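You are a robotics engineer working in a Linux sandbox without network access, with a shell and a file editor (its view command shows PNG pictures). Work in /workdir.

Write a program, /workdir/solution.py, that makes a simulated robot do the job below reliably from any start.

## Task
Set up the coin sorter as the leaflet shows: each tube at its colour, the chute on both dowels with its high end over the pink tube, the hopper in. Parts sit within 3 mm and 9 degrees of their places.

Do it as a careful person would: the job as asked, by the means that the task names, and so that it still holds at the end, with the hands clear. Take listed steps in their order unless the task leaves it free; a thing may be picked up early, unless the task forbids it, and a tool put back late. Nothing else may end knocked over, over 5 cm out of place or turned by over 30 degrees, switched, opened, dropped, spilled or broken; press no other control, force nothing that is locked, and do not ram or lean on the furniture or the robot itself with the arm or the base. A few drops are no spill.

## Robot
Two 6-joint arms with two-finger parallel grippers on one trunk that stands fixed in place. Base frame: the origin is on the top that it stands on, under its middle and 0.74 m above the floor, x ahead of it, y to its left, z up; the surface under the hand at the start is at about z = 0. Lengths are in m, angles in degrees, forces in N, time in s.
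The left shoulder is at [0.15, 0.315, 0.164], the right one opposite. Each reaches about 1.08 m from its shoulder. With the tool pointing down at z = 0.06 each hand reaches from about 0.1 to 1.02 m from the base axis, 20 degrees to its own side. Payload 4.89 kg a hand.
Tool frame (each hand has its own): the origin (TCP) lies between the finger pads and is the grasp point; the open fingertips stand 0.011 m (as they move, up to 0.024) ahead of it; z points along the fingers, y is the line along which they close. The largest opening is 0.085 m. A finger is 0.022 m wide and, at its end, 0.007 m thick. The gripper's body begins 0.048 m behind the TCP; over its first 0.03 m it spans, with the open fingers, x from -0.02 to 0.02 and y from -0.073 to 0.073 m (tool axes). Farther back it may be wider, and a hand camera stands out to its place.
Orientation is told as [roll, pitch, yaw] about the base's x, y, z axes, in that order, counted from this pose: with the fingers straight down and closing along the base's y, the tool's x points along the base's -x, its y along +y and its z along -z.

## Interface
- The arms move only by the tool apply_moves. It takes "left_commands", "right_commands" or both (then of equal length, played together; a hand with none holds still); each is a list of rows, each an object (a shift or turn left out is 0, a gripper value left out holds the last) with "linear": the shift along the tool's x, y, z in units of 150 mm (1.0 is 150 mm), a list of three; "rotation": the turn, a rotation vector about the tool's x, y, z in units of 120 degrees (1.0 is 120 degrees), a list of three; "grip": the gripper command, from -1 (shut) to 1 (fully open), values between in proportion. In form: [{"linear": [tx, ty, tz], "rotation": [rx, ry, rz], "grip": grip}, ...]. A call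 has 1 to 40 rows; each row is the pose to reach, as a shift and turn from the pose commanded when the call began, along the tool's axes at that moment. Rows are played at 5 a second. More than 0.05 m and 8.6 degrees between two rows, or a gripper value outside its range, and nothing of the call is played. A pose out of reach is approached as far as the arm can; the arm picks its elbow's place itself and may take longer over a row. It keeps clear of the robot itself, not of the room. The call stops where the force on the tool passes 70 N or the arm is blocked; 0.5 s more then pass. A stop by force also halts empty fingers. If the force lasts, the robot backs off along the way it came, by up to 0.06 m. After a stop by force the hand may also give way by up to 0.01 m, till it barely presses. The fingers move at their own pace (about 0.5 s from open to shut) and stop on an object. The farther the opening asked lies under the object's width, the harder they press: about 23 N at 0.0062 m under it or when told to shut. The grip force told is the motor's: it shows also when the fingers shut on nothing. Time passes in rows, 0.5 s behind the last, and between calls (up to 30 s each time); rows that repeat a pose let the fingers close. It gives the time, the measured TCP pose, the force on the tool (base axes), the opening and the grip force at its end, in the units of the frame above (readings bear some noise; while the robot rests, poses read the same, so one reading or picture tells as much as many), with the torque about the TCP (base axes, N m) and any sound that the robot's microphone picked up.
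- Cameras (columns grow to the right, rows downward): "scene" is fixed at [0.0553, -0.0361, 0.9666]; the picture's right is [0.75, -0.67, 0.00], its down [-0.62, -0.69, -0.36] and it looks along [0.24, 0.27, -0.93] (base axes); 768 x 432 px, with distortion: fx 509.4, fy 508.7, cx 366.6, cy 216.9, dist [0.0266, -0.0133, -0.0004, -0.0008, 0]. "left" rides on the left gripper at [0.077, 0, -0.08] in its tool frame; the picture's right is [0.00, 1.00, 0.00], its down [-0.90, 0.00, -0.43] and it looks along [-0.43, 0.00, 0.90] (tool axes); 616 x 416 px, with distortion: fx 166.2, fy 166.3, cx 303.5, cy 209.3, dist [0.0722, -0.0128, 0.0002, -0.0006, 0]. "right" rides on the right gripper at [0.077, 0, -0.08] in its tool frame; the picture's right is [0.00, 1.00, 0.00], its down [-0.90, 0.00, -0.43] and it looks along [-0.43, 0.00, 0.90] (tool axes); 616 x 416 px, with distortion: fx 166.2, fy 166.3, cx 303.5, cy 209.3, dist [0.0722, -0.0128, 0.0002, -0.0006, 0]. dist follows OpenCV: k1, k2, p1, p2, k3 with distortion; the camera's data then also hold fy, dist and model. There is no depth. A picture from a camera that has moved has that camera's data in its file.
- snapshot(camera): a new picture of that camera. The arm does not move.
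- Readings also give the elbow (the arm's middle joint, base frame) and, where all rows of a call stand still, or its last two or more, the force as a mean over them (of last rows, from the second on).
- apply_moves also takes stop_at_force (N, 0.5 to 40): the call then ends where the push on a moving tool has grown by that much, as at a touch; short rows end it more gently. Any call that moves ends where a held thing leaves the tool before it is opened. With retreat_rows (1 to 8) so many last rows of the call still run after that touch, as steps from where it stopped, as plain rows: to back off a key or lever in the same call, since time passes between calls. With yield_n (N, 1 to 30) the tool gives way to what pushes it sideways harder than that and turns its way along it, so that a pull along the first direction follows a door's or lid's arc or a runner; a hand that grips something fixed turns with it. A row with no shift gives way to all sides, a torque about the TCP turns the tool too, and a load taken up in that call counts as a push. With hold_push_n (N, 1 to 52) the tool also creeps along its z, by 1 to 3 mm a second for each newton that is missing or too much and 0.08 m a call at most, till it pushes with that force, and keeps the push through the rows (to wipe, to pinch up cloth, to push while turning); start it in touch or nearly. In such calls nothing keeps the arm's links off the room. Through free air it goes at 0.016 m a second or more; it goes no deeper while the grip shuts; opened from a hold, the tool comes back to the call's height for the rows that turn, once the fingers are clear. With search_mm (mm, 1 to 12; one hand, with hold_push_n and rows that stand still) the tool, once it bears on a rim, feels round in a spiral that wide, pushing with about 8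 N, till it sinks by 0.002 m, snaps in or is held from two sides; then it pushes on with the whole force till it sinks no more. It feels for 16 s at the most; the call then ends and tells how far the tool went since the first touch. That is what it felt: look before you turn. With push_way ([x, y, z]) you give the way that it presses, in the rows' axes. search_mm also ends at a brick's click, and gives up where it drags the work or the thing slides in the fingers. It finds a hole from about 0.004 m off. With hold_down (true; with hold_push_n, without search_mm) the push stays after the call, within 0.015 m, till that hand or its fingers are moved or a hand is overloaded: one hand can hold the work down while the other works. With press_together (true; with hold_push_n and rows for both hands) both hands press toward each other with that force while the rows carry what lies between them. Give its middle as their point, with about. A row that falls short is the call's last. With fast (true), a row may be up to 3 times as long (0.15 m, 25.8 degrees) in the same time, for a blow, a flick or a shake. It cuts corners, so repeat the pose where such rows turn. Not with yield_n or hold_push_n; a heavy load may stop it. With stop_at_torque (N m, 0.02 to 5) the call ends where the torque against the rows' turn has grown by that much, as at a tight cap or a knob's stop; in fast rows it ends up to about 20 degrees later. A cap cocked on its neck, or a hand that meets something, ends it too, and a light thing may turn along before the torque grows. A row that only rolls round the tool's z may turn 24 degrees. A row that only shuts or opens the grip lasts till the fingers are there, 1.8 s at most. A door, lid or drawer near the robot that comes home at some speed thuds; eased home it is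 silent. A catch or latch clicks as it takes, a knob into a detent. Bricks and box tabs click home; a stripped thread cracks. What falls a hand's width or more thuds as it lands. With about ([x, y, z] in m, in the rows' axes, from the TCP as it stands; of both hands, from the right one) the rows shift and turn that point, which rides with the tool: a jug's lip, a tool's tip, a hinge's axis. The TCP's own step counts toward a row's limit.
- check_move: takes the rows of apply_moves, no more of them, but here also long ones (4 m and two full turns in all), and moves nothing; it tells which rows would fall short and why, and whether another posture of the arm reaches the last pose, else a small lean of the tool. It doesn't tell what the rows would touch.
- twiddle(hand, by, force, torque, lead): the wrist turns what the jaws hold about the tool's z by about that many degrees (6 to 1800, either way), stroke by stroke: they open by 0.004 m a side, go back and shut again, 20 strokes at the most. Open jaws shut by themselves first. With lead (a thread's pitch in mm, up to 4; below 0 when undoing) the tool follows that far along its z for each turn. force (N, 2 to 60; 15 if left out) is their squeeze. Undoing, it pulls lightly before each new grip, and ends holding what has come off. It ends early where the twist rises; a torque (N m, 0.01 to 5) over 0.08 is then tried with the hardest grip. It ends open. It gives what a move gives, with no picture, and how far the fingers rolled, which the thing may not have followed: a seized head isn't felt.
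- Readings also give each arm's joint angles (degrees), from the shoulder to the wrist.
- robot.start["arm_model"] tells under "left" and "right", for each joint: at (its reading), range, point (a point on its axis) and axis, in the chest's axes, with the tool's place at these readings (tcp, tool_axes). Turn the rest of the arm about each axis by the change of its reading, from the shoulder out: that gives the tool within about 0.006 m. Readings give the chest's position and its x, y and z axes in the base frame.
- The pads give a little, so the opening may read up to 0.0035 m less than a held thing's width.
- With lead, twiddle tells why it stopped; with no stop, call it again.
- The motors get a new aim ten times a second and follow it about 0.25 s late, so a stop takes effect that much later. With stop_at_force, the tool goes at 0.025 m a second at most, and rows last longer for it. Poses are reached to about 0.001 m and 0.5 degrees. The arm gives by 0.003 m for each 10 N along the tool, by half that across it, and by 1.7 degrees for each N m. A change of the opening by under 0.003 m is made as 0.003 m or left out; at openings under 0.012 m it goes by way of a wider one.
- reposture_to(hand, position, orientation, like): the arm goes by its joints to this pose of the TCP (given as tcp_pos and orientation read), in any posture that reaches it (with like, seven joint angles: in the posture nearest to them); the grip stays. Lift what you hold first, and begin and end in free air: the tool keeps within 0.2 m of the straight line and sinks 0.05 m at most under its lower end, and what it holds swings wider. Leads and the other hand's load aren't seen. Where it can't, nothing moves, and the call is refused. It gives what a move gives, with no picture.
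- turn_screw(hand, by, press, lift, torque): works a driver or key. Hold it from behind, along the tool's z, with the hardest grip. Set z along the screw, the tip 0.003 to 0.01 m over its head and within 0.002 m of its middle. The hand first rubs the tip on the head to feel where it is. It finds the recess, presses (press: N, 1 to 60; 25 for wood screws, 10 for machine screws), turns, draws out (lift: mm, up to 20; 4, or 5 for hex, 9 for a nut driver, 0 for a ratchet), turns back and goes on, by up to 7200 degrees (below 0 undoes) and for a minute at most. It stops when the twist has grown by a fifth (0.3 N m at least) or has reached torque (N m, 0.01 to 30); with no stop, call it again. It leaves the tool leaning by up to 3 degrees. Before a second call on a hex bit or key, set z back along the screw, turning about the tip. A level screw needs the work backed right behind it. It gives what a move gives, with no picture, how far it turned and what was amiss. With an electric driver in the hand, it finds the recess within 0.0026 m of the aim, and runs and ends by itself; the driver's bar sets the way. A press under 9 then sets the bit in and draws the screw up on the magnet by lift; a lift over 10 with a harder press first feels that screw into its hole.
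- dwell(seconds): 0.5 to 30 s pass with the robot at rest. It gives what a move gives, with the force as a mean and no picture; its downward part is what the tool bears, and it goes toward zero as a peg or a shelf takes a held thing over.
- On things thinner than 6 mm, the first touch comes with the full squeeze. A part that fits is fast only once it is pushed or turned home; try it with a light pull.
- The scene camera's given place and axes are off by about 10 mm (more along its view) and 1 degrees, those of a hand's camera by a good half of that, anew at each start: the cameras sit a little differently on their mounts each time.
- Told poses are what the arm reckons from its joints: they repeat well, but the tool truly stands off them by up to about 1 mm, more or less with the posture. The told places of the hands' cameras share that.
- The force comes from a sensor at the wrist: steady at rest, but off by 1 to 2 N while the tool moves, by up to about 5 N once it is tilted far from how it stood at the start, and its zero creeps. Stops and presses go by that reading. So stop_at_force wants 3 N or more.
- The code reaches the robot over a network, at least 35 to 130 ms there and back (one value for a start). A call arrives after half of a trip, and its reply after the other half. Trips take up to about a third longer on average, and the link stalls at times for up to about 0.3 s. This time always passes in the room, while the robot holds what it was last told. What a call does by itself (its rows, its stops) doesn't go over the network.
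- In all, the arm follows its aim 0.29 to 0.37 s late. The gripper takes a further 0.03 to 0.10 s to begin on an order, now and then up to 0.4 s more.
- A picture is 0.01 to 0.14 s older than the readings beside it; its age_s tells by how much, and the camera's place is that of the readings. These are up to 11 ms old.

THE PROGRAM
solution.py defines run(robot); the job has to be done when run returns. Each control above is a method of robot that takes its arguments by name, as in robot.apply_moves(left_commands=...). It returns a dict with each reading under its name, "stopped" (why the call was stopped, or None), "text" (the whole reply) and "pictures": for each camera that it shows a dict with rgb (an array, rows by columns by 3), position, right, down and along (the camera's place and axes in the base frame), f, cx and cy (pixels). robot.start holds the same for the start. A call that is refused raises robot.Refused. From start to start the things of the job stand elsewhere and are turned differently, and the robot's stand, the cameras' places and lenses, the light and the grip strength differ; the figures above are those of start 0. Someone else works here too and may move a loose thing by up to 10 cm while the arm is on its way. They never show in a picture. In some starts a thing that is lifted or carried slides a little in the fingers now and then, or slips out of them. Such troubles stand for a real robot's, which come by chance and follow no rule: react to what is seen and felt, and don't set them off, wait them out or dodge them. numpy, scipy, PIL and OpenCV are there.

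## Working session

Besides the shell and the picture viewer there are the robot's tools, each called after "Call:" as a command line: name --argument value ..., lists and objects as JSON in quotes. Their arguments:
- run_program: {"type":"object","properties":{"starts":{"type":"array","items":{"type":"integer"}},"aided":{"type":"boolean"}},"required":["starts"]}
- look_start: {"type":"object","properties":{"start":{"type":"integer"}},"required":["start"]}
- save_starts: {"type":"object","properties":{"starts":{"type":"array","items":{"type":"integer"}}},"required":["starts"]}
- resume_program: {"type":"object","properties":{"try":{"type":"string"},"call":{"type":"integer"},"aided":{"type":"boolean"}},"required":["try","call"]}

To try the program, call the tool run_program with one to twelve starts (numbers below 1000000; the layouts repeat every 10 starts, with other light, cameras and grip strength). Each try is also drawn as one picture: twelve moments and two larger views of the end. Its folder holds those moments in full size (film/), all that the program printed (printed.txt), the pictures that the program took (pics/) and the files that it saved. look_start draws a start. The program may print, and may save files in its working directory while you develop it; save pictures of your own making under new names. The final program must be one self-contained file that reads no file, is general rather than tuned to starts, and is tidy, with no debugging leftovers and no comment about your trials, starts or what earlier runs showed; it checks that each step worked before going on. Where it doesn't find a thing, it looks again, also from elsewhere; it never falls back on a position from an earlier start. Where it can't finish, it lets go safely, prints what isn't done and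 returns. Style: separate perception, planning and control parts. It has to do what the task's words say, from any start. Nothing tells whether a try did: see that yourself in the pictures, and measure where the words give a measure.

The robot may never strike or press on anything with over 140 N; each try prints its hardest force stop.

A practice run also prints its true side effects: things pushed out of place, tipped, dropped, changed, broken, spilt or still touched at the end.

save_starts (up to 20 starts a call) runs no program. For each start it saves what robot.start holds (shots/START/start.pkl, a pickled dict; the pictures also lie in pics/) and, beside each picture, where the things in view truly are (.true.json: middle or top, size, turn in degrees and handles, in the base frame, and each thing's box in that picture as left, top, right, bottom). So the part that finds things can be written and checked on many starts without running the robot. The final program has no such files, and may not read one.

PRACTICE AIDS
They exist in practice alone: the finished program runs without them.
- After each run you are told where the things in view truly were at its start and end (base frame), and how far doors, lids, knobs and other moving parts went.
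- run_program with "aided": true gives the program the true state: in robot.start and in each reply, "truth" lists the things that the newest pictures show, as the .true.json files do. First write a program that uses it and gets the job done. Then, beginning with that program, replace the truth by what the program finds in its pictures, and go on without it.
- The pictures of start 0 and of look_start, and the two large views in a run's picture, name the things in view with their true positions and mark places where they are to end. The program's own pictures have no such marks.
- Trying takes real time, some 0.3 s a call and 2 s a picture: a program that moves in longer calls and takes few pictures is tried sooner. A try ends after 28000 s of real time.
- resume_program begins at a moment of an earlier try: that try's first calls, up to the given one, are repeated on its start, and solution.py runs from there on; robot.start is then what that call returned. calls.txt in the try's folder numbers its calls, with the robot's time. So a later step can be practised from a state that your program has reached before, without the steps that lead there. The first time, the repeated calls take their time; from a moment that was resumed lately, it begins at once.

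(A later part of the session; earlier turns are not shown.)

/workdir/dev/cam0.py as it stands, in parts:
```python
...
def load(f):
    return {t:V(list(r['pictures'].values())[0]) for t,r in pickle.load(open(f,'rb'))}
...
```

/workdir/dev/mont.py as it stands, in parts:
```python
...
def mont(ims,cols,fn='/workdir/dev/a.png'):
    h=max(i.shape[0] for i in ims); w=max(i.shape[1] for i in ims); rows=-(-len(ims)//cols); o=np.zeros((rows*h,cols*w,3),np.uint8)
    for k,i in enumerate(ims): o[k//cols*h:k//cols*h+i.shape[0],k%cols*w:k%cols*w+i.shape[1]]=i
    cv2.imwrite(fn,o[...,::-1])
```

```bash
cd /workdir && cat src/d_planning.py src/e_control.py
```

```text
# ======================================================================================
# Planning
# ======================================================================================

HOVER = 0.065
ROOMY = 0.03
TABLE = Solid.box((-0.3, 1.2), both(1.2), (-0.05, 0))
MAST = [Solid.rod((0, 0, 0), (0, 0, 0.07), 0.058), Solid.box((-0.13, 0.078), both(0.03), (0.06, 0.105)),
        Solid.rod((-0.015, 0, 0.1), (-0.155, 0, 0.8), 0.028)]

# The room's walls are not looked for: the arms stay this side of the work's far edge and of their own feet.
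FENCE = [Solid.box((0.68, 1.2), both(1.2), (0, 1.2)), Solid.box(both(1.2), (-1.2, -0.57), (0, 1.2))]

Load = namedtuple("Load", "shape pose")
Transfer = namedtuple("Transfer", "cost arm grasp pick place")


class Arm:
    """Kinematics of one arm in its elbow-up posture.

    The joints are: heading, shoulder, elbow, wrist pitch, wrist swing and tool roll.
    """

    UPPER, FORE, WRIST, OFFSET, HAND = 0.425, 0.392, 0.100, 0.134, 0.242
    LOW, HIGH = np.array([[-168, -92, 14, -62, 25, -173], [168, 109, 158, 269, 155, 173]])
    GIRTHS = np.array([0.065, 0.052, 0.058, 0.04, 0.045, 0.045, 0.045])
    BEADS = (3, 9, 3, 9, 3, 3, 3)

    def __init__(self, side, shoulder):
        self.side, self.shoulder = side, np.asarray(shoulder, float)
        self.sign = 1 if side == "right" else -1
        self.foot = Solid.rod(self.shoulder * (1, 1, 0), self.shoulder + 0.05 * UP, 0.075)
        self.radii = np.repeat(self.GIRTHS, self.BEADS)
        self.parked = np.array([6, -10, 80, 70, 90, 0.0] if side == "right" else [165, -12, 60, 48, 90, 90.0])

    def plane(self, heading):
        forward = carry(turn(UP, heading), AHEAD[None])[:, 0]
        return forward, self.sign * np.cross(UP, forward)

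    def solve(self, poses):
        """Joint angles for tool poses; rows of NaN where a pose is out of reach."""
        x, z = poses[:, :3, 0], poses[:, :3, 2]
        wrist = place_of(poses) - self.HAND * z - self.shoulder
        aside = np.arcsin(np.minimum(self.OFFSET / length(wrist[:, :2]), 1))
        heading = wrap(bearing(wrist) - self.sign * np.degrees(aside))
        forward, lateral = self.plane(heading)
        slope = np.arctan2(-dot(z, forward), -z[:, 2]) + np.pi / 2
        link = np.sin(slope)[:, None] * forward + np.cos(slope)[:, None] * UP
        out, high = dot(wrist - self.WRIST * link, forward), (wrist - self.WRIST * link)[:, 2]
        cosine = (out ** 2 + high ** 2 - self.UPPER ** 2 - self.FORE ** 2) / (2 * self.UPPER * self.FORE)
        elbow = np.arccos(np.clip(cosine, -1, 1))
        lift = np.arctan2(out, high) - np.arctan2(self.FORE * np.sin(elbow), self.UPPER + self.FORE * np.cos(elbow))
        roll = np.arctan2(dot(np.cross(x, link), z), -dot(link, x))
        joints = np.c_[heading, np.degrees([lift, elbow, lift + elbow + np.pi / 2 - slope]).T,
                       angle_between(z, lateral), np.degrees(roll)]
        joints[np.any((joints < self.LOW) | (joints > self.HIGH), 1) | (aside > 1.2)] = np.nan
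        return joints

    def chain(self, joints):
        """The corner points of the arm and the tool's pose for rows of joint angles."""
        forward, lateral = self.plane(joints[:, 0])
        lift, elbow, pitch, sway, roll = np.radians(joints[:, 1:].T)[..., None]

        def leaning(angle):
            return np.sin(angle) * forward + np.cos(angle) * UP

        link = leaning(lift + elbow - pitch + np.pi / 2)
        z = np.cos(sway) * lateral + np.sin(sway) * leaning(lift + elbow - pitch + np.pi)
        x = -np.cos(roll) * link - np.sin(roll) * np.cross(z, link)
        aside = self.OFFSET * lateral
        steps = [self.shoulder + 0 * z, aside, self.UPPER * leaning(lift), -aside, self.FORE * leaning(lift + elbow),
                 aside, self.WRIST * link, 0.06 * z]
        corners = np.cumsum(np.stack(steps, 1), 1)
        return corners, frame(np.stack([x, np.cross(z, x), z], -1), corners[:, 6] + self.HAND * z)

    def solids(self, joints):
        corners, tool = self.chain(joints[None])
        links = [Solid.rod(a - radius * unit(b - a), b + radius * unit(b - a), radius)
                 for a, b, radius in zip(corners[0], corners[0, 1:], self.GIRTHS)]
        return [self.foot] + links, tool[0]

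    def clearance(self, joints, points, obstacles):
        """The least room, up to ROOMY, that the arm and points on its tool have on a way."""
        if np.isnan(joints).any():
            return -np.inf
        corners, tool = self.chain(joints)
        beads = np.concatenate([np.linspace(corners[:, i], corners[:, i + 1], count + 1, axis=1)[:, 1:]
                                for i, count in enumerate(self.BEADS)], 1)
        hand = carry(tool, points)
        own = length(hand[:, ::12, None] - beads[:, None, :9]) - self.radii[:9]
        room = min(ROOMY, own.min() - 0.01, self.foot.distance(hand[:, ::3]).min())
        for cloud, radii in ((hand.reshape(-1, 3), 0.0), (beads.reshape(-1, 3), np.tile(self.radii, len(joints)))):
            radii = np.broadcast_to(radii, len(cloud))
            x, y, z = cloud.T.copy()
            for solid in obstacles:
                low, high = solid.corners.min(0) - room - radii.max(), solid.corners.max(0) + room + radii.max()
                near = (z < high[2]) & (x > low[0]) & (x < high[0]) & (y > low[1]) & (y < high[1])
                if near.any():
                    room = min(room, (solid.distance(cloud[near]) - radii[near]).min())
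                if room < 0:
                    return room
        return room


def raised(pose, height):
    return shift(z=height) @ pose


def opening_for(part):
    return round(part.width + 0.016, 3)


class Planner:
    """Finds ways and grasps for one arm at a time, the other one being parked."""

    def __init__(self, scene, arms):
        self.scene, self.arms = scene, arms
        self.random = np.random.default_rng(1)
        self.fixed = {}
        for arm, other in (arms, arms[::-1]):
            links, tool = other.solids(other.parked)
            self.fixed[arm] = [Solid.rod((0, 0, 0.02), (0, 0, -0.2), 0.09).at(tool)] + links + MAST + FENCE

    def obstacles(self, arm, *left_out):
        return self.fixed[arm] + self.scene.solids(*left_out) + self.scene.clutter

    def routes(self, arm, start, goal, opening, load=None, floor=0.0, extra=()):
        """Free ways between two tool poses, as lists of poses: up, across and down, lowest first."""
        points = gripper_skin(round(opening, 3))
        if load:
            points = np.vstack([points, carry(load.pose, load.shape.skin)])
        obstacles = self.obstacles(arm, load.shape if load else None) + [TABLE] + list(extra)
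        pitch = 0.028 if load else 0.042
        ends = [arm.clearance(arm.solve(pose[None]), points, obstacles) for pose in (start, goal)]
        if ends[1] < 0 or np.isinf(ends[0]):
            return
        lowest = max(floor, min(start[2, 3], goal[2, 3]))
        for rise in (0, 0.025, 0.05, 0.08, 0.12, 0.17, 0.23, 0.3):
            first, last = (self.highest(arm, pose, lowest + rise) for pose in (start, goal))
            knots = arm.solve(np.array([first, last]))
            legs = [(straight(start, first, 0.015), ends[0]), (straight(last, goal, 0.015), ends[1])]
            if any(arm.clearance(arm.solve(leg), points, obstacles) < min(0.008, room) - 0.002 for leg, room in legs):
                continue
            room = min(0.02, *(arm.clearance(knot[None], points, obstacles) for knot in knots))
            if room < min(0.02, *ends):
                continue
            for vias in self.detours(arm, knots):
                joints = np.vstack([self.sweep(arm, a, b, pitch) for a, b in zip(vias, vias[1:])])
                if all(arm.clearance(joints[::every], points, obstacles) >= room - 0.002 for every in (4, 1)):
                    yield np.concatenate([straight(start, first, pitch), [first], arm.chain(joints)[1], [last],
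                                          straight(last, goal, pitch)])

    @staticmethod
    def highest(arm, pose, height):
        """The pose raised to the height, or as far toward it as the arm reaches."""
        poses = raised(pose, np.linspace(0, max(height - pose[2, 3], 0), 12))
        return poses[max(np.cumprod(~np.isnan(arm.solve(poses)[:, 0])).sum() - 1, 0)]

    def detours(self, arm, knots):
        """The direct way, then ways that do most of their turning over some place near it."""
        yield knots
        tools = arm.chain(knots)[1]
        for _ in range(10):
            share = self.random.uniform(0.1, 0.9)
            place = place_of(tools[0] * (1 - share) + tools[1] * share) + self.random.normal(0, 0.07, 3)
            place[2] = self.random.uniform(*sorted(tools[:, 2, 3]))
            vias = np.repeat(arm.solve((shift(*place) @ TOOL_DOWN)[None]), 2, 0)
            vias[:, 5] = knots[:, 5] + self.random.uniform(0, 0.5, 2) * (knots[::-1, 5] - knots[:, 5])
            if not np.isnan(vias).any():
                yield np.vstack([knots[0], vias, knots[1]])

    @staticmethod
    def sweep(arm, a, b, pitch):
        """Evenly spaced joint angles after a, close enough together to be played as rows."""
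        poses = arm.chain(np.linspace(a, b, 30))[1]
        shifts, turns = gap(poses[:-1], poses[1:])
        count = int(np.ceil(29 * max(shifts.max() / pitch, turns.max() / 7, np.abs(b - a).max() / 232, 0.01)))
        return np.linspace(a, b, count + 1)[1:]

    @staticmethod
    def best_stance(arm, part, poses, grasp_pose, max_tilt, obstacles, roll=None):
        """The cheapest tool pose for a grasp on the part at one of equivalent poses, with its cost.

        The first of the poses is preferred or, if a wrist roll is given, the one nearest to that.
        """
        tools = poses @ grasp_pose
        tilts = 180 - tilt_of(tools)
        joints = np.stack([arm.solve(raised(tools, height)) for height in np.linspace(0, HOVER, 4)], 1)
        allowed = (tilts < max_tilt) & (np.abs(tools[:, 2, 1]) < 0.3) & ~np.isnan(joints).any((1, 2))
        spins = wrap(np.arange(len(poses)) * 360 / len(poses)) if roll is None else joints[:, 0, 5] - roll
        costs = tilts / 12 + np.abs(spins) / 180
        costs += np.maximum(np.abs(joints[:, 0, 5]) - 150, 0) / 20 + np.maximum(joints[:, 0, 2] - 150, 0) / 8
        best = np.inf, None
        for i in sorted(np.flatnonzero(allowed), key=costs.__getitem__):
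            if costs[i] >= best[0]:
                break
            room = arm.clearance(joints[i], gripper_skin(opening_for(part)), obstacles)
            cost = costs[i] + 2 * (1 - room / ROOMY) ** 2 + 4 * max(1 - room / 0.008, 0)
            if room > 0.001 and cost < best[0] and TABLE.distance(carry(tools[i], gripper_skin(round(part.width, 3)))).min() > 0:
                best = cost, tools[i]
        return best

    @staticmethod
    def equivalents(part, pose):
        """The poses that look the same as this one; among those of a lying part, y is level in two."""
        if not part.is_round:
            return pose[None]
        if abs(pose[2, 2]) < 0.99:
            pose = part.facing(pose, place_of(pose) + UP)
        return pose @ turn(UP, np.arange(0, 360, 15))

    def transfers(self, part, source, target, arms, max_tilt=32):
        """Ways to take the part at one pose and put it at another with one grasp, best first."""
        found = []
        sources, targets = self.equivalents(part, source), self.equivalents(part, target)
        for rank, arm in enumerate(arms):
            obstacles = self.obstacles(arm, part)
            for grasp_pose in part.grasps:
                cost, place = self.best_stance(arm, part, targets, grasp_pose, max_tilt, obstacles)
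                if place is None:
                    continue
                roll = arm.solve(place[None])[0, 5]
                more, pick = self.best_stance(arm, part, sources, grasp_pose, 55, obstacles, roll)
                if pick is not None:
                    found.append(Transfer(cost + more + 1.5 * rank, arm, grasp_pose, pick, place))
        return sorted(found, key=lambda transfer: transfer.cost)


# ======================================================================================
# Control
# ======================================================================================

class Trouble(Exception):
    """A step did not work out; the job looks again and goes on from what it sees."""


class Hand:
    """Moves one gripper and keeps track of its commanded pose, its readings and its load."""

    ROW_SHIFT, ROW_TURN, ROWS_PER_CALL = 0.15, 120.0, 22

    def __init__(self, robot, arm):
        self.robot, self.arm, self.side = robot, arm, arm.side
        picture = robot.start["pictures"][self.side]
        self.offset = place_of(told_pose(picture) @ invert(CAMERA_MOUNT)) - robot.start[f"{self.side}_tcp_pos"]
        self.camera = Camera()
        self.load = None
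        self.read(robot.start)
        self.aim = self.pose

    def read(self, reply):
        angles = reply[f"{self.side}_orientation"]
        rotation = Rotation.from_euler("xyz", angles, degrees=True).as_matrix()
        self.pose = frame(rotation, reply[f"{self.side}_tcp_pos"] + self.offset) @ TOOL_DOWN
        self.opening = reply[f"{self.side}_gripper_width"]
        self.force = np.array(reply[f"{self.side}_contact_force"])

    def rows(self, poses):
        steps = step_of(invert(self.aim) @ np.asarray(poses))
        for before, step in zip(steps, steps[1:]):
            if length(step[3:] - before[3:]) > 180:
                step[3:] -= 360 * unit(step[3:])
        return [{"linear": (step[:3] / self.ROW_SHIFT).tolist(), "rotation": (step[3:] / self.ROW_TURN).tolist()}
                for step in steps]

    def send(self, rows, **options):
        """Plays rows; tells whether they were stopped."""
        reply = self.robot.apply_moves(**{f"{self.side}_commands": rows}, **options)
        self.read(reply)
        stopped = reply["stopped"] or ""
        if "measured one" in stopped:
            self.aim = self.pose
        if self.load and ("left the tool" in stopped or self.opening < self.load.shape.width - 0.008):
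            name, self.load = self.load.shape.name, None
            raise Trouble(f"the {name} slipped out of the fingers")
        return stopped

    def can_follow(self, poses):
        sparse = poses[np.unique(np.linspace(0, len(poses) - 1, 30).round().astype(int))]
        try:
            return "fall short" not in self.robot.check_move(**{f"{self.side}_commands": self.rows(sparse)})["text"]
        except self.robot.Refused:
            return False

    def follow(self, poses):
        """Moves through free air and comes to rest at the last pose."""
        for part in np.array_split(poses, -(-len(poses) // self.ROWS_PER_CALL)):
            stopped = self.send(self.rows(np.concatenate([part, part[-1:], part[-1:]])))
            distance, angle = gap(part[-1], self.pose)
            if stopped or distance > 0.012 or angle > 4:
                self.aim = self.pose
                raise Trouble(f"the {self.side} hand did not get where it was sent")
            trust = 1.0 if distance > 0.0012 or angle > 0.4 else 0.25
            self.aim = part[-1] @ motion(trust * step_of(invert(part[-1]) @ self.pose))

    def go(self, pose, pitch=0.02):
        self.follow(straight(self.aim, pose, pitch, 5))

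    def feel(self, pose, force, pitch=0.0015):
        """Moves toward the pose till it touches something; tells whether it did."""
        start = self.aim
        poses = straight(start, pose, max(pitch, gap(start, pose)[0] / 36))
        stopped = self.send(self.rows(np.concatenate([poses, poses[-1:]])), stop_at_force=force)
        if "measured one" not in stopped:
            way = place_of(pose) - place_of(start)
            share = np.clip(dot(place_of(self.pose) - place_of(start), way) / dot(way, way), 0, 1) if stopped else 1
            self.aim = start @ motion(share * step_of(invert(start) @ pose))
        return bool(stopped)

    def search(self, radius, force):
        """Feels round for the hole under the load while pressing down."""
        self.send(self.rows([self.aim] * 3), hold_push_n=force, search_mm=1000 * radius,
                  push_way=(-self.aim[2, :3]).tolist())
        self.aim = self.pose

    def set_opening(self, opening):
        self.send([{"grip": float(2 * opening / FULL_OPENING - 1)}])

    def release(self, opening):
        self.load = None
        self.set_opening(opening)

    def look(self, others=()):
        """A view from the hand's camera; `others` are solids that may hide things in it."""
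        picture = self.robot.snapshot(camera=self.side)["pictures"][self.side]
        tool = told_pose(picture) @ invert(CAMERA_MOUNT)
        self.offset = self.offset + 0.2 * (place_of(tool) - place_of(self.pose))
        self.pose = tool
        return View(picture, self.camera, self.opening, others)
```

```bash
cd /workdir && cat dev/build.py dev/recorder.py dev/collect.py dev/truthlib.py dev/data.py dev/viz.py dev/mont.py dev/plantest.py dev/t5.py dev/t1.py; ls runs runs/010_start4
```

```text
"""build.py [final | dev [extra files]]: concatenates src/ into solution.py"""
import sys, glob, os
os.chdir('/workdir')
text = ''.join(open(f).read() for f in sorted(glob.glob('src/?_*.py')))
open('dev/sol.py', 'w').write(text)
mode = sys.argv[1] if len(sys.argv) > 1 else 'lib'
if mode == 'dev':
    for f in sys.argv[2:] + ['dev/recorder.py']:
        text += '\n\n' + open(f).read()
if mode != 'lib':
    open('solution.py', 'w').write(text)
print(mode, text.count('\n'), 'lines')
import pickle as _pickle, time as _time, traceback as _tb
class _Recorder:
    def __init__(s, robot):
        s.robot = robot; s.start = robot.start; s.Refused = robot.Refused; s.log = []; s.n = 0; s.truth = {}
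    def __getattr__(s, name):
        def call(**kw):
            try: r = getattr(s.robot, name)(**kw)
            except s.Refused as e:
                s.log.append((name, kw, ('refused', str(e)))); print('   REFUSED', name, str(e)[:200]); raise
            s.log.append((name, kw, r))
            if name == 'apply_moves':
                side = 'left' if 'left_commands' in kw else 'right'
                heard = [l for l in r['text'].split('\n') if 'heard' in l or 'short' in l]
                opts = {k: v for k, v in kw.items() if 'commands' not in k and k != 'push_way'}
                if opts or r['stopped'] or heard:
                    print('   [%d] t%.0f' % (len(s.log), r['time_s']), side, opts, r[side + '_tcp_pos'], 'F', r[side + '_contact_force'], 'w', r[side + '_gripper_width'], (r['stopped'] or '')[:60], [h[:120] for h in heard])
            if name == 'check_move' and 'fall short' in r['text']: print('   [%d] check:' % len(s.log), r['text'][:160].replace('\n', ' '))
            return r
        return call
_run = run
def run(robot):
    rec = _Recorder(robot); t = _time.time(); c = _time.process_time()
    import contextlib, io
    out = io.StringIO()
    try:
        with contextlib.redirect_stdout(out): _run(rec)
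    except Exception: out.write(_tb.format_exc()); print(_tb.format_exc()[-600:])
    finally:
        open('trace.txt', 'w').write(out.getvalue())
        print('\n'.join([l[:150] for l in out.getvalue().split('\n') if l and not l.startswith((' ', 'route'))][-12:]))
        _pickle.dump((robot.start, rec.log, globals().get('_notes')), open('log.pkl', 'wb'))
        print('calls', len(rec.log), 'pics', sum(l[0] == 'snapshot' for l in rec.log), 'real %.0f cpu %.0f' % (_time.time() - t, _time.process_time() - c))
_notes = []
def run(robot):
    import time
    chest = np.array(robot.start['chest position'])
    arms = [Arm(side, chest + robot.start['arm_model'][side]['point'][0]) for side in ('right', 'left')]
    hands = {a: Hand(robot, a) for a in arms}; scene = Scene(); planner = Planner(scene, arms)
    def travel(h, goal, floor=0.0):
        t = time.time()
        for k, way in enumerate(planner.routes(h.arm, h.aim, goal, h.opening, None, floor)):
            if k > 3: break
            if h.can_follow(way):
                t = time.time() - t; h.follow(way); print('route', h.side, k, len(way), 'plan %.1f' % t, 'err', np.round(np.array(gap(goal, h.pose)) * [1000, 1], 2)); return True
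        print('no route', h.side, place_of(goal).round(3)); return False
    def look(h, tag):
        h.look(); r = robot.log[-1][2]; _notes.append((tag, h.side, h.opening, len(robot.log) - 1)); scene.poses.update(true_poses(r['truth']))
    def park(h): travel(h, h.arm.chain(h.arm.parked[None])[1][0], 0.32)
    scene.poses.update(true_poses(robot.start['truth']))
    R, L = hands[arms[0]], hands[arms[1]]
    park(L)
    for y in (-0.03, 0.13, 0.29):
        if travel(R, shift(0.31, y, 0.30) @ TOOL_DOWN, 0.30): look(R, 'survey')
    def basics(h):
        for x, yaw, pitch, z in ((0.06, 0, 0, .14), (-0.06, 180, 0, .14), (0, 90, 0, .15), (0, -90, 0, .15), (0.0, 0, 30, .17), (0.0, 180, 30, .17)):
            g = scene.poses[BASE] @ shift(x, 0, z) @ turn(UP, yaw) @ turn(LEFT, -pitch) @ TOOL_DOWN
            if not np.isnan(h.arm.solve(g[None])).any() and travel(h, g): look(h, 'calib')
    basics(R)
    todo = {a: [] for a in arms}
    for part in SEATS:
        t = time.time()
        if part is HOPPER: keep = scene.poses[CHUTE]; scene.poses[CHUTE] = scene.seat(CHUTE)
        ts = planner.transfers(part, scene.poses[part], scene.seat(part), arms)
        if part is HOPPER: scene.poses[CHUTE] = keep
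        print(part.name, 'plan %.1f' % (time.time() - t), [(x.arm.side[0], round(float(x.cost), 1), round(float(180 - tilt_of(x.pick)))) for x in ts[:4]])
        if ts: todo[ts[0].arm].append((part, ts[0]))
    for arm in arms:
        h = hands[arm]
        if h is L:
            park(R)
            for y in (0.65, 0.45, 0.2):
                if travel(L, shift(0.35, y, 0.30) @ TOOL_DOWN, 0.30): look(L, 'survey')
            basics(L)
        for part, t in todo[arm]:
            h.set_opening(opening_for(part))
            if travel(h, raised(t.pick, HOVER)):
                look(h, 'hover ' + part.name)
                print(part.name, 'down ok', h.can_follow(straight(h.aim, t.pick, .02)))
_NAMES = {'sorter base': BASE, 'coin chute': CHUTE, 'bottle-top hopper': HOPPER, 'tube holder': HOLDER, 'coin sorter leaflet': LEAFLET}
_NAMES.update({t.colour + ' coin tube': t for t in TUBES})
def true_poses(things):
    out = {}
    for t in things:
        s = _NAMES.get(t['name'])
        if s is not None and not t.get('tilt'):
            out[s] = shift(t['centre'][0], t['centre'][1], round(t['centre'][2] - s.middle[2], 3)) @ turn(UP, t['yaw'])
    return out
import pickle,glob,numpy as np
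from sol import *
exec(open('/workdir/dev/truthlib.py').read())
def dataset(pat='010_*'):
    for d in sorted(glob.glob('/workdir/runs/'+pat)):
        s,log,notes=pickle.load(open(d+'/log.pkl','rb')); out=[]; known=true_poses(s['truth'])
        for tag,side,w,i in notes:
            r=log[i][2]; known=dict(known); known.update(true_poses(r['truth'])); out.append((tag,side,w,r['pictures'][side],known))
        yield d.split('start')[-1],s,out
from sol import *
from mont import mont
def overlay(view,items,size=300,others=(),pad=12,gain=1.0):
    """crop round the first item with outlines drawn"""
    pts=[]
    for k,(shape,pose) in enumerate(items):
        p=shape.facing(pose,view.eye); eye=carry(invert(p),view.eye); e=shape.outline(eye); P=carry(p,e.points); uv,seen=view.locate(P)
        seen&=~hidden(shape.walls,eye,e.points+0.002*unit(eye-e.points),-0.0002)&~hidden(others,view.eye,P+0.004*unit(view.eye-P),0.0005); pts.append(uv[seen])
    if len(pts[0])==0: lo,hi=np.array([0,0]),np.array([616,416])
    else: lo,hi=pts[0].min(0)-pad,pts[0].max(0)+pad
    c=(lo+hi)/2; Z=size/(hi-lo).max(); M=np.array([[Z,0,size/2-Z*c[0]],[0,Z,size/2-Z*c[1]]])
    im=np.clip(gain*cv2.warpAffine(view.image,M,(size,size),flags=cv2.INTER_CUBIC),0,255).astype(np.uint8)
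    for k,u in enumerate(pts):
        for q in u@M[:,:2].T+M[:,2]: cv2.circle(im,(int(round(q[0])),int(round(q[1]))),1,[(255,0,0),(0,255,0),(0,255,255)][k%3],-1)
    return im
def label(im,t): cv2.putText(im,t,(3,14),0,0.45,(255,255,0)); return im
import sys,pickle,cv2,numpy as np
def mont(ims,cols,fn='/workdir/dev/a.png'):
    h=max(i.shape[0] for i in ims); w=max(i.shape[1] for i in ims); rows=-(-len(ims)//cols); o=np.zeros((rows*h,cols*w,3),np.uint8)
    for k,i in enumerate(ims): o[k//cols*h:k//cols*h+i.shape[0],k%cols*w:k%cols*w+i.shape[1]]=i
    cv2.imwrite(fn,o[...,::-1])
from sol import *
import pickle,time,json
exec(open('truthlib.py').read())
for n in range(10):
    s=pickle.load(open(f'../shots/{n}/start.pkl','rb'))
    arms=[Arm(side,np.array(s['chest position'])+s['arm_model'][side]['point'][0]) for side in ('right','left')]
    sc=Scene(); pl=Planner(sc,arms)
    for c in ['scene','left','right']: sc.poses.update(true_poses(json.load(open(f'../shots/{n}/pics/000_{c}.true.json'))['things']))
    out=[];t=time.time()
    for part in SEATS:
        ts=pl.transfers(part,sc.poses[part],sc.seat(part),arms)
        o=part.name[:4]+':'
        if ts:
            x=ts[0]; ld=Load(part,invert(x.grasp)); w=next(pl.routes(x.arm,raised(x.pick,HOVER),raised(x.place,HOVER),part.width,ld),None)
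            o+='%s%.1f/%d/%s'%(x.arm.side[0],x.cost,round(180-tilt_of(x.pick)),None if w is None else '%d,%.2f'%(len(w),w[:,2,3].max()))
            o+=' (%s)'%next(('%.1f'%y.cost for y in ts if y.arm is not x.arm),'-')
        out.append(o); sc.poses[part]=sc.seat(part)
    print(n,' '.join(out),'%.0fs'%(time.time()-t))
from data import *
from viz import *
import time,sys
cal=pickle.load(open('cal.pkl','rb')); S,_=pickle.load(open('col.pkl','rb'))
ims=[]
for n,s,out in dataset():
    for side in ('right','left')[:int(sys.argv[1])]:
        cam=Camera(); vs=[(o,View(o[3],cam,o[2])) for o in out if o[1]==side and o[0]=='survey']
        tr=vs[-1][0][4]; views=[v for o,v in vs]
        ce=np.median(chroma_of(np.vstack(S['base:wood'][n,side])),0)-(0.15,-0.22)-cam.cast
        line_='%s%s cast %s'%(n,side[0],ce.round(2)); t=time.time(); found={}
        for sh in [BASE,LEAFLET,HOLDER,CHUTE,HOPPER]+TUBES:
            oth=[x.at(p) for k,p in found.items() for x in k.body]
            r=search(sh,views,oth)
            if sh is BASE: cam.correction=cal[n,side][0]
            if r is None: line_+=' | none'; continue
            found[sh]=r.pose
            if sh in tr:
                e=length(carry(r.pose,sh.middle)-carry(tr[sh],sh.middle))*1000; a=tilt_of(r.pose) if sh.is_round else gap(r.pose,tr[sh])[1]
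                if sh in(HOLDER,LEAFLET): a=min(a,180-a)
            else: e=a=-1
            bad=e>(12 if sh is BASE else 6) or a>4
            line_+=' |%s %.2f %.2f'%(sh.name[:3],r.colour,r.support)+(' BAD %.0f %.0f'%(e,a) if bad else '')
            if bad: ims.append(label(overlay(views[1],[(sh,r.pose),(sh,tr[sh])],200,pad=25),n+side[0]+sh.name))
        print(line_,'%.0fs'%(time.time()-t),flush=True)
if ims: mont(ims[:24],6)
from data import *
from viz import *
import time
res={}
for n,s,out in dataset():
    for side in ('right','left'):
        cam=Camera(); vs=[(o,View(o[3],cam,o[2])) for o in out if o[1]==side]
        tb=[o for o,v in vs if o[0]=='calib']
        if not tb: continue
        last=tb[-1][4][BASE]
        cal=[v for o,v in vs if o[0] in('calib','survey') and gap(o[4][BASE],last)[0]<0.003]
        t=time.time(); oth=[x.at(p) for sh,p in tb[-1][4].items() if sh is not BASE for x in sh.body]
        pose=last
        for k in range(2): pose,sup=fit(BASE,pose,cal,STANDING*[1,1,2,1,1,1],oth,reach=0.008,calibrate=True)
        c=step_of(cam.correction); e=step_of(invert(last)@pose)
        print(n,side,len(cal),'sup %.2f'%sup,(c[:3]*1000).round(1),c[3:].round(2),'base err',(e[:3]*1000).round(1),e[3:].round(2),'%.1fs'%(time.time()-t))
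        res[n,side]=cam.correction,pose
pickle.dump(res,open('cal.pkl','wb'))
runs:
002_start1
003_start0
004_start0
005_start0
006_start0
007_start0
008_start4
008_start6
009_start4
009_start6
010_start10
010_start11
010_start12
010_start13
010_start15
010_start16
010_start17
010_start18
010_start19
010_start24ls: cannot access 'runs/010_start4': No such file or directory
```

Call:
look_start --start 0

```text
time_s: 0.0
left_tcp_pos: [0.3554, 0.4962, 0.256]
left_orientation: [0.0, 0.0, 0.0]
left_contact_force: [0.0, 0.0, 0.0]
left_ft_torque: [0.0, 0.0, 0.0]
left_gripper_width: 0.0851
left_grasp_force: 0.1
left_joint angles: [-40.5, -30.7, 0.0, 125.3, 94.7, 90.0, -40.6]
left_elbow: [-0.0999, 0.2739, 0.5301]
right_tcp_pos: [0.4745, 0.0097, 0.2835]
right_orientation: [0.0, 0.0, 0.1]
right_contact_force: [0.0, 0.0, 0.0]
right_ft_torque: [0.0, 0.0, 0.0]
right_gripper_width: 0.0851
right_grasp_force: 0.2
right_joint angles: [33.0, 12.7, 0.0, 85.1, 97.7, 90.0, 32.9]
right_elbow: [0.1339, -0.363, 0.5791]
chest position: [0.0001, 0.0001, 0.164]
chest axes: [[1.0, 0.0, 0.0], [0.0, 1.0, 0.0], [0.0, 0.0, 1.0]]
pictures: runs/011_start0/pics/000_scene.png, runs/011_start0/pics/000_right.png, runs/011_start0/pics/000_left.png
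```

View /workdir/runs/011_start0/pics/000_scene.png

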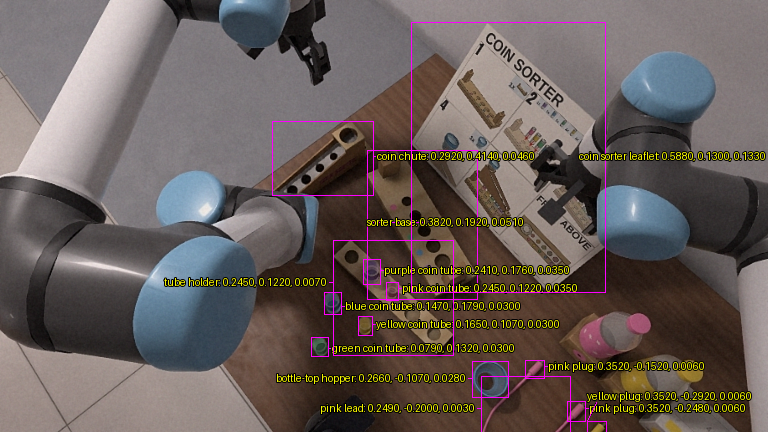

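```bash
cd /workdir && python - <<'E'
import json
for n in range(10):
    seen={}
    for c in ['scene','left','right']:
        for t in json.load(open(f'shots/{n}/pics/000_{c}.true.json'))['things']:
            seen[t['name']]=t
    print(n,' | '.join('%s (%.2f,%.2f) %d'%(k.replace('coin ','').replace('sorter ',''),t['centre'][0],t['centre'][1],t.get('yaw',0)) + ('' if any(w in k for w in ['tube','base','chute','hopper','leaflet']) else ' size %s'%t.get('size')) for k,t in seen.items()))
E
```

```text
0 base (0.38,0.19) -104 | pink tube (0.24,0.12) 95 | yellow tube (0.17,0.11) -1 | green tube (0.08,0.13) 46 | blue tube (0.15,0.18) 100 | purple tube (0.24,0.18) 95 | chute (0.29,0.41) 176 | bottle-top hopper (0.27,-0.11) 90 | leaflet (0.59,0.13) -94 | pink plug (0.35,-0.25) -90 size [0.012, 0.012, 0.046] | tube holder (0.24,0.12) -85 | pink lead (0.25,-0.20) 0 size None | yellow plug (0.35,-0.29) -90 size [0.012, 0.012, 0.046]
1 base (0.35,0.20) -93 | pink tube (0.14,0.11) 63 | yellow tube (0.24,-0.02) 115 | green tube (0.15,0.30) -112 | blue tube (0.06,0.21) 63 | purple tube (0.13,0.23) 142 | chute (0.33,0.44) 174 | bottle-top hopper (0.36,-0.02) 54 | leaflet (0.56,0.09) -95 | pink plug (0.35,-0.15) -90 size [0.012, 0.012, 0.046] | tube holder (0.21,0.19) -90 | pink lead (0.25,-0.20) 0 size None
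2 base (0.36,0.19) -72 | pink tube (0.12,0.16) 81 | yellow tube (0.21,0.00) -24 | green tube (0.23,0.34) -2 | blue tube (0.13,0.08) -156 | purple tube (0.16,0.22) -88 | chute (0.30,0.46) 149 | bottle-top hopper (0.26,-0.06) -18 | leaflet (0.59,0.15) -85 | tube holder (0.21,0.19) -90 | pink plug (0.35,-0.15) -90 size [0.012, 0.012, 0.046]
3 base (0.34,0.17) 97 | pink tube (0.20,0.18) 92 | yellow tube (0.13,0.15) -104 | green tube (0.23,0.34) -34 | blue tube (0.07,0.18) 43 | purple tube (0.16,0.22) 87 | chute (0.44,0.41) 173 | bottle-top hopper (0.25,-0.09) -64 | leaflet (0.59,0.14) -88 | pink plug (0.35,-0.25) -90 size [0.012, 0.012, 0.046] | tube holder (0.20,0.18) -88 | pink lead (0.25,-0.20) 0 size None
4 base (0.36,0.27) 105 | pink tube (0.24,0.23) 37 | yellow tube (0.23,0.06) 179 | green tube (0.19,0.48) 84 | blue tube (0.17,0.18) -54 | purple tube (0.14,0.28) -43 | chute (0.37,0.49) -2 | bottle-top hopper (0.12,0.05) -160 | leaflet (0.57,0.15) -88 | pink plug (0.35,-0.20) -90 size [0.012, 0.012, 0.046] | yellow plug (0.35,-0.24) -90 size [0.012, 0.012, 0.046]
5 base (0.35,0.15) 98 | pink tube (0.23,0.18) 86 | yellow tube (0.05,0.13) -82 | green tube (0.27,0.40) -77 | blue tube (0.15,0.20) -116 | purple tube (0.15,0.29) -7 | chute (0.30,0.46) 0 | bottle-top hopper (0.26,-0.06) -118 | leaflet (0.57,0.10) -85 | tube holder (0.23,0.18) -94 | pink plug (0.35,-0.15) -90 size [0.012, 0.012, 0.046]
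6 base (0.38,0.48) -94 | pink tube (0.21,0.59) 100 | yellow tube (0.18,0.38) -18 | green tube (0.26,0.54) 92 | blue tube (0.26,0.38) 92 | purple tube (0.14,0.61) 106 | chute (0.39,0.73) 176 | bottle-top hopper (0.08,0.24) -76 | pink plug (0.35,0.15) -90 size [0.012, 0.012, 0.046] | yellow plug (0.35,-0.09) -90 size [0.012, 0.012, 0.046] | pink lead (0.25,0.10) 0 size None | yellow lead (0.25,-0.04) 0 size None
7 base (0.35,0.18) -99 | pink tube (0.23,0.23) 24 | yellow tube (0.20,0.04) -37 | green tube (0.23,0.45) 38 | blue tube (0.08,0.20) 155 | purple tube (0.12,0.25) -5 | chute (0.38,0.50) 104 | bottle-top hopper (0.33,-0.08) 58 | leaflet (0.57,0.22) -93 | pink plug (0.35,-0.25) -90 size [0.012, 0.012, 0.046] | tube holder (0.20,0.23) -89 | pink lead (0.25,-0.20) 0 size None
8 base (0.34,0.21) -92 | pink tube (0.08,0.20) 98 | yellow tube (0.15,-0.00) -125 | green tube (0.12,0.26) 106 | blue tube (0.12,0.13) -86 | purple tube (0.21,0.24) 91 | chute (0.31,0.43) -178 | bottle-top hopper (0.29,-0.06) -178 | leaflet (0.53,0.14) -87 | pink plug (0.35,-0.25) -90 size [0.012, 0.012, 0.046] | tube holder (0.21,0.18) -89
9 base (0.37,0.11) -103 | pink tube (0.13,0.28) -176 | yellow tube (0.26,-0.02) 163 | green tube (0.07,0.21) -175 | blue tube (0.27,0.25) 178 | purple tube (0.21,0.24) 90 | chute (0.37,0.50) 99 | bottle-top hopper (0.16,-0.05) -107 | leaflet (0.59,0.24) -87 | pink plug (0.35,-0.25) -90 size [0.012, 0.012, 0.046] | tube holder (0.21,0.19) -90 | pink lead (0.25,-0.20) 0 size None
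```

```bash
cd /workdir/dev && python - <<'E'
import pickle,cv2,numpy as np
from mont import mont
ims=[]
for n in range(10):
    s=pickle.load(open(f'../shots/{n}/start.pkl','rb'))
    im=cv2.resize(s['pictures']['scene']['rgb'],(614,346),interpolation=cv2.INTER_AREA); cv2.putText(im,str(n),(5,20),0,0.7,(255,255,0),2); ims.append(im)
mont(ims,3)
E
```

```text
(no output)
```

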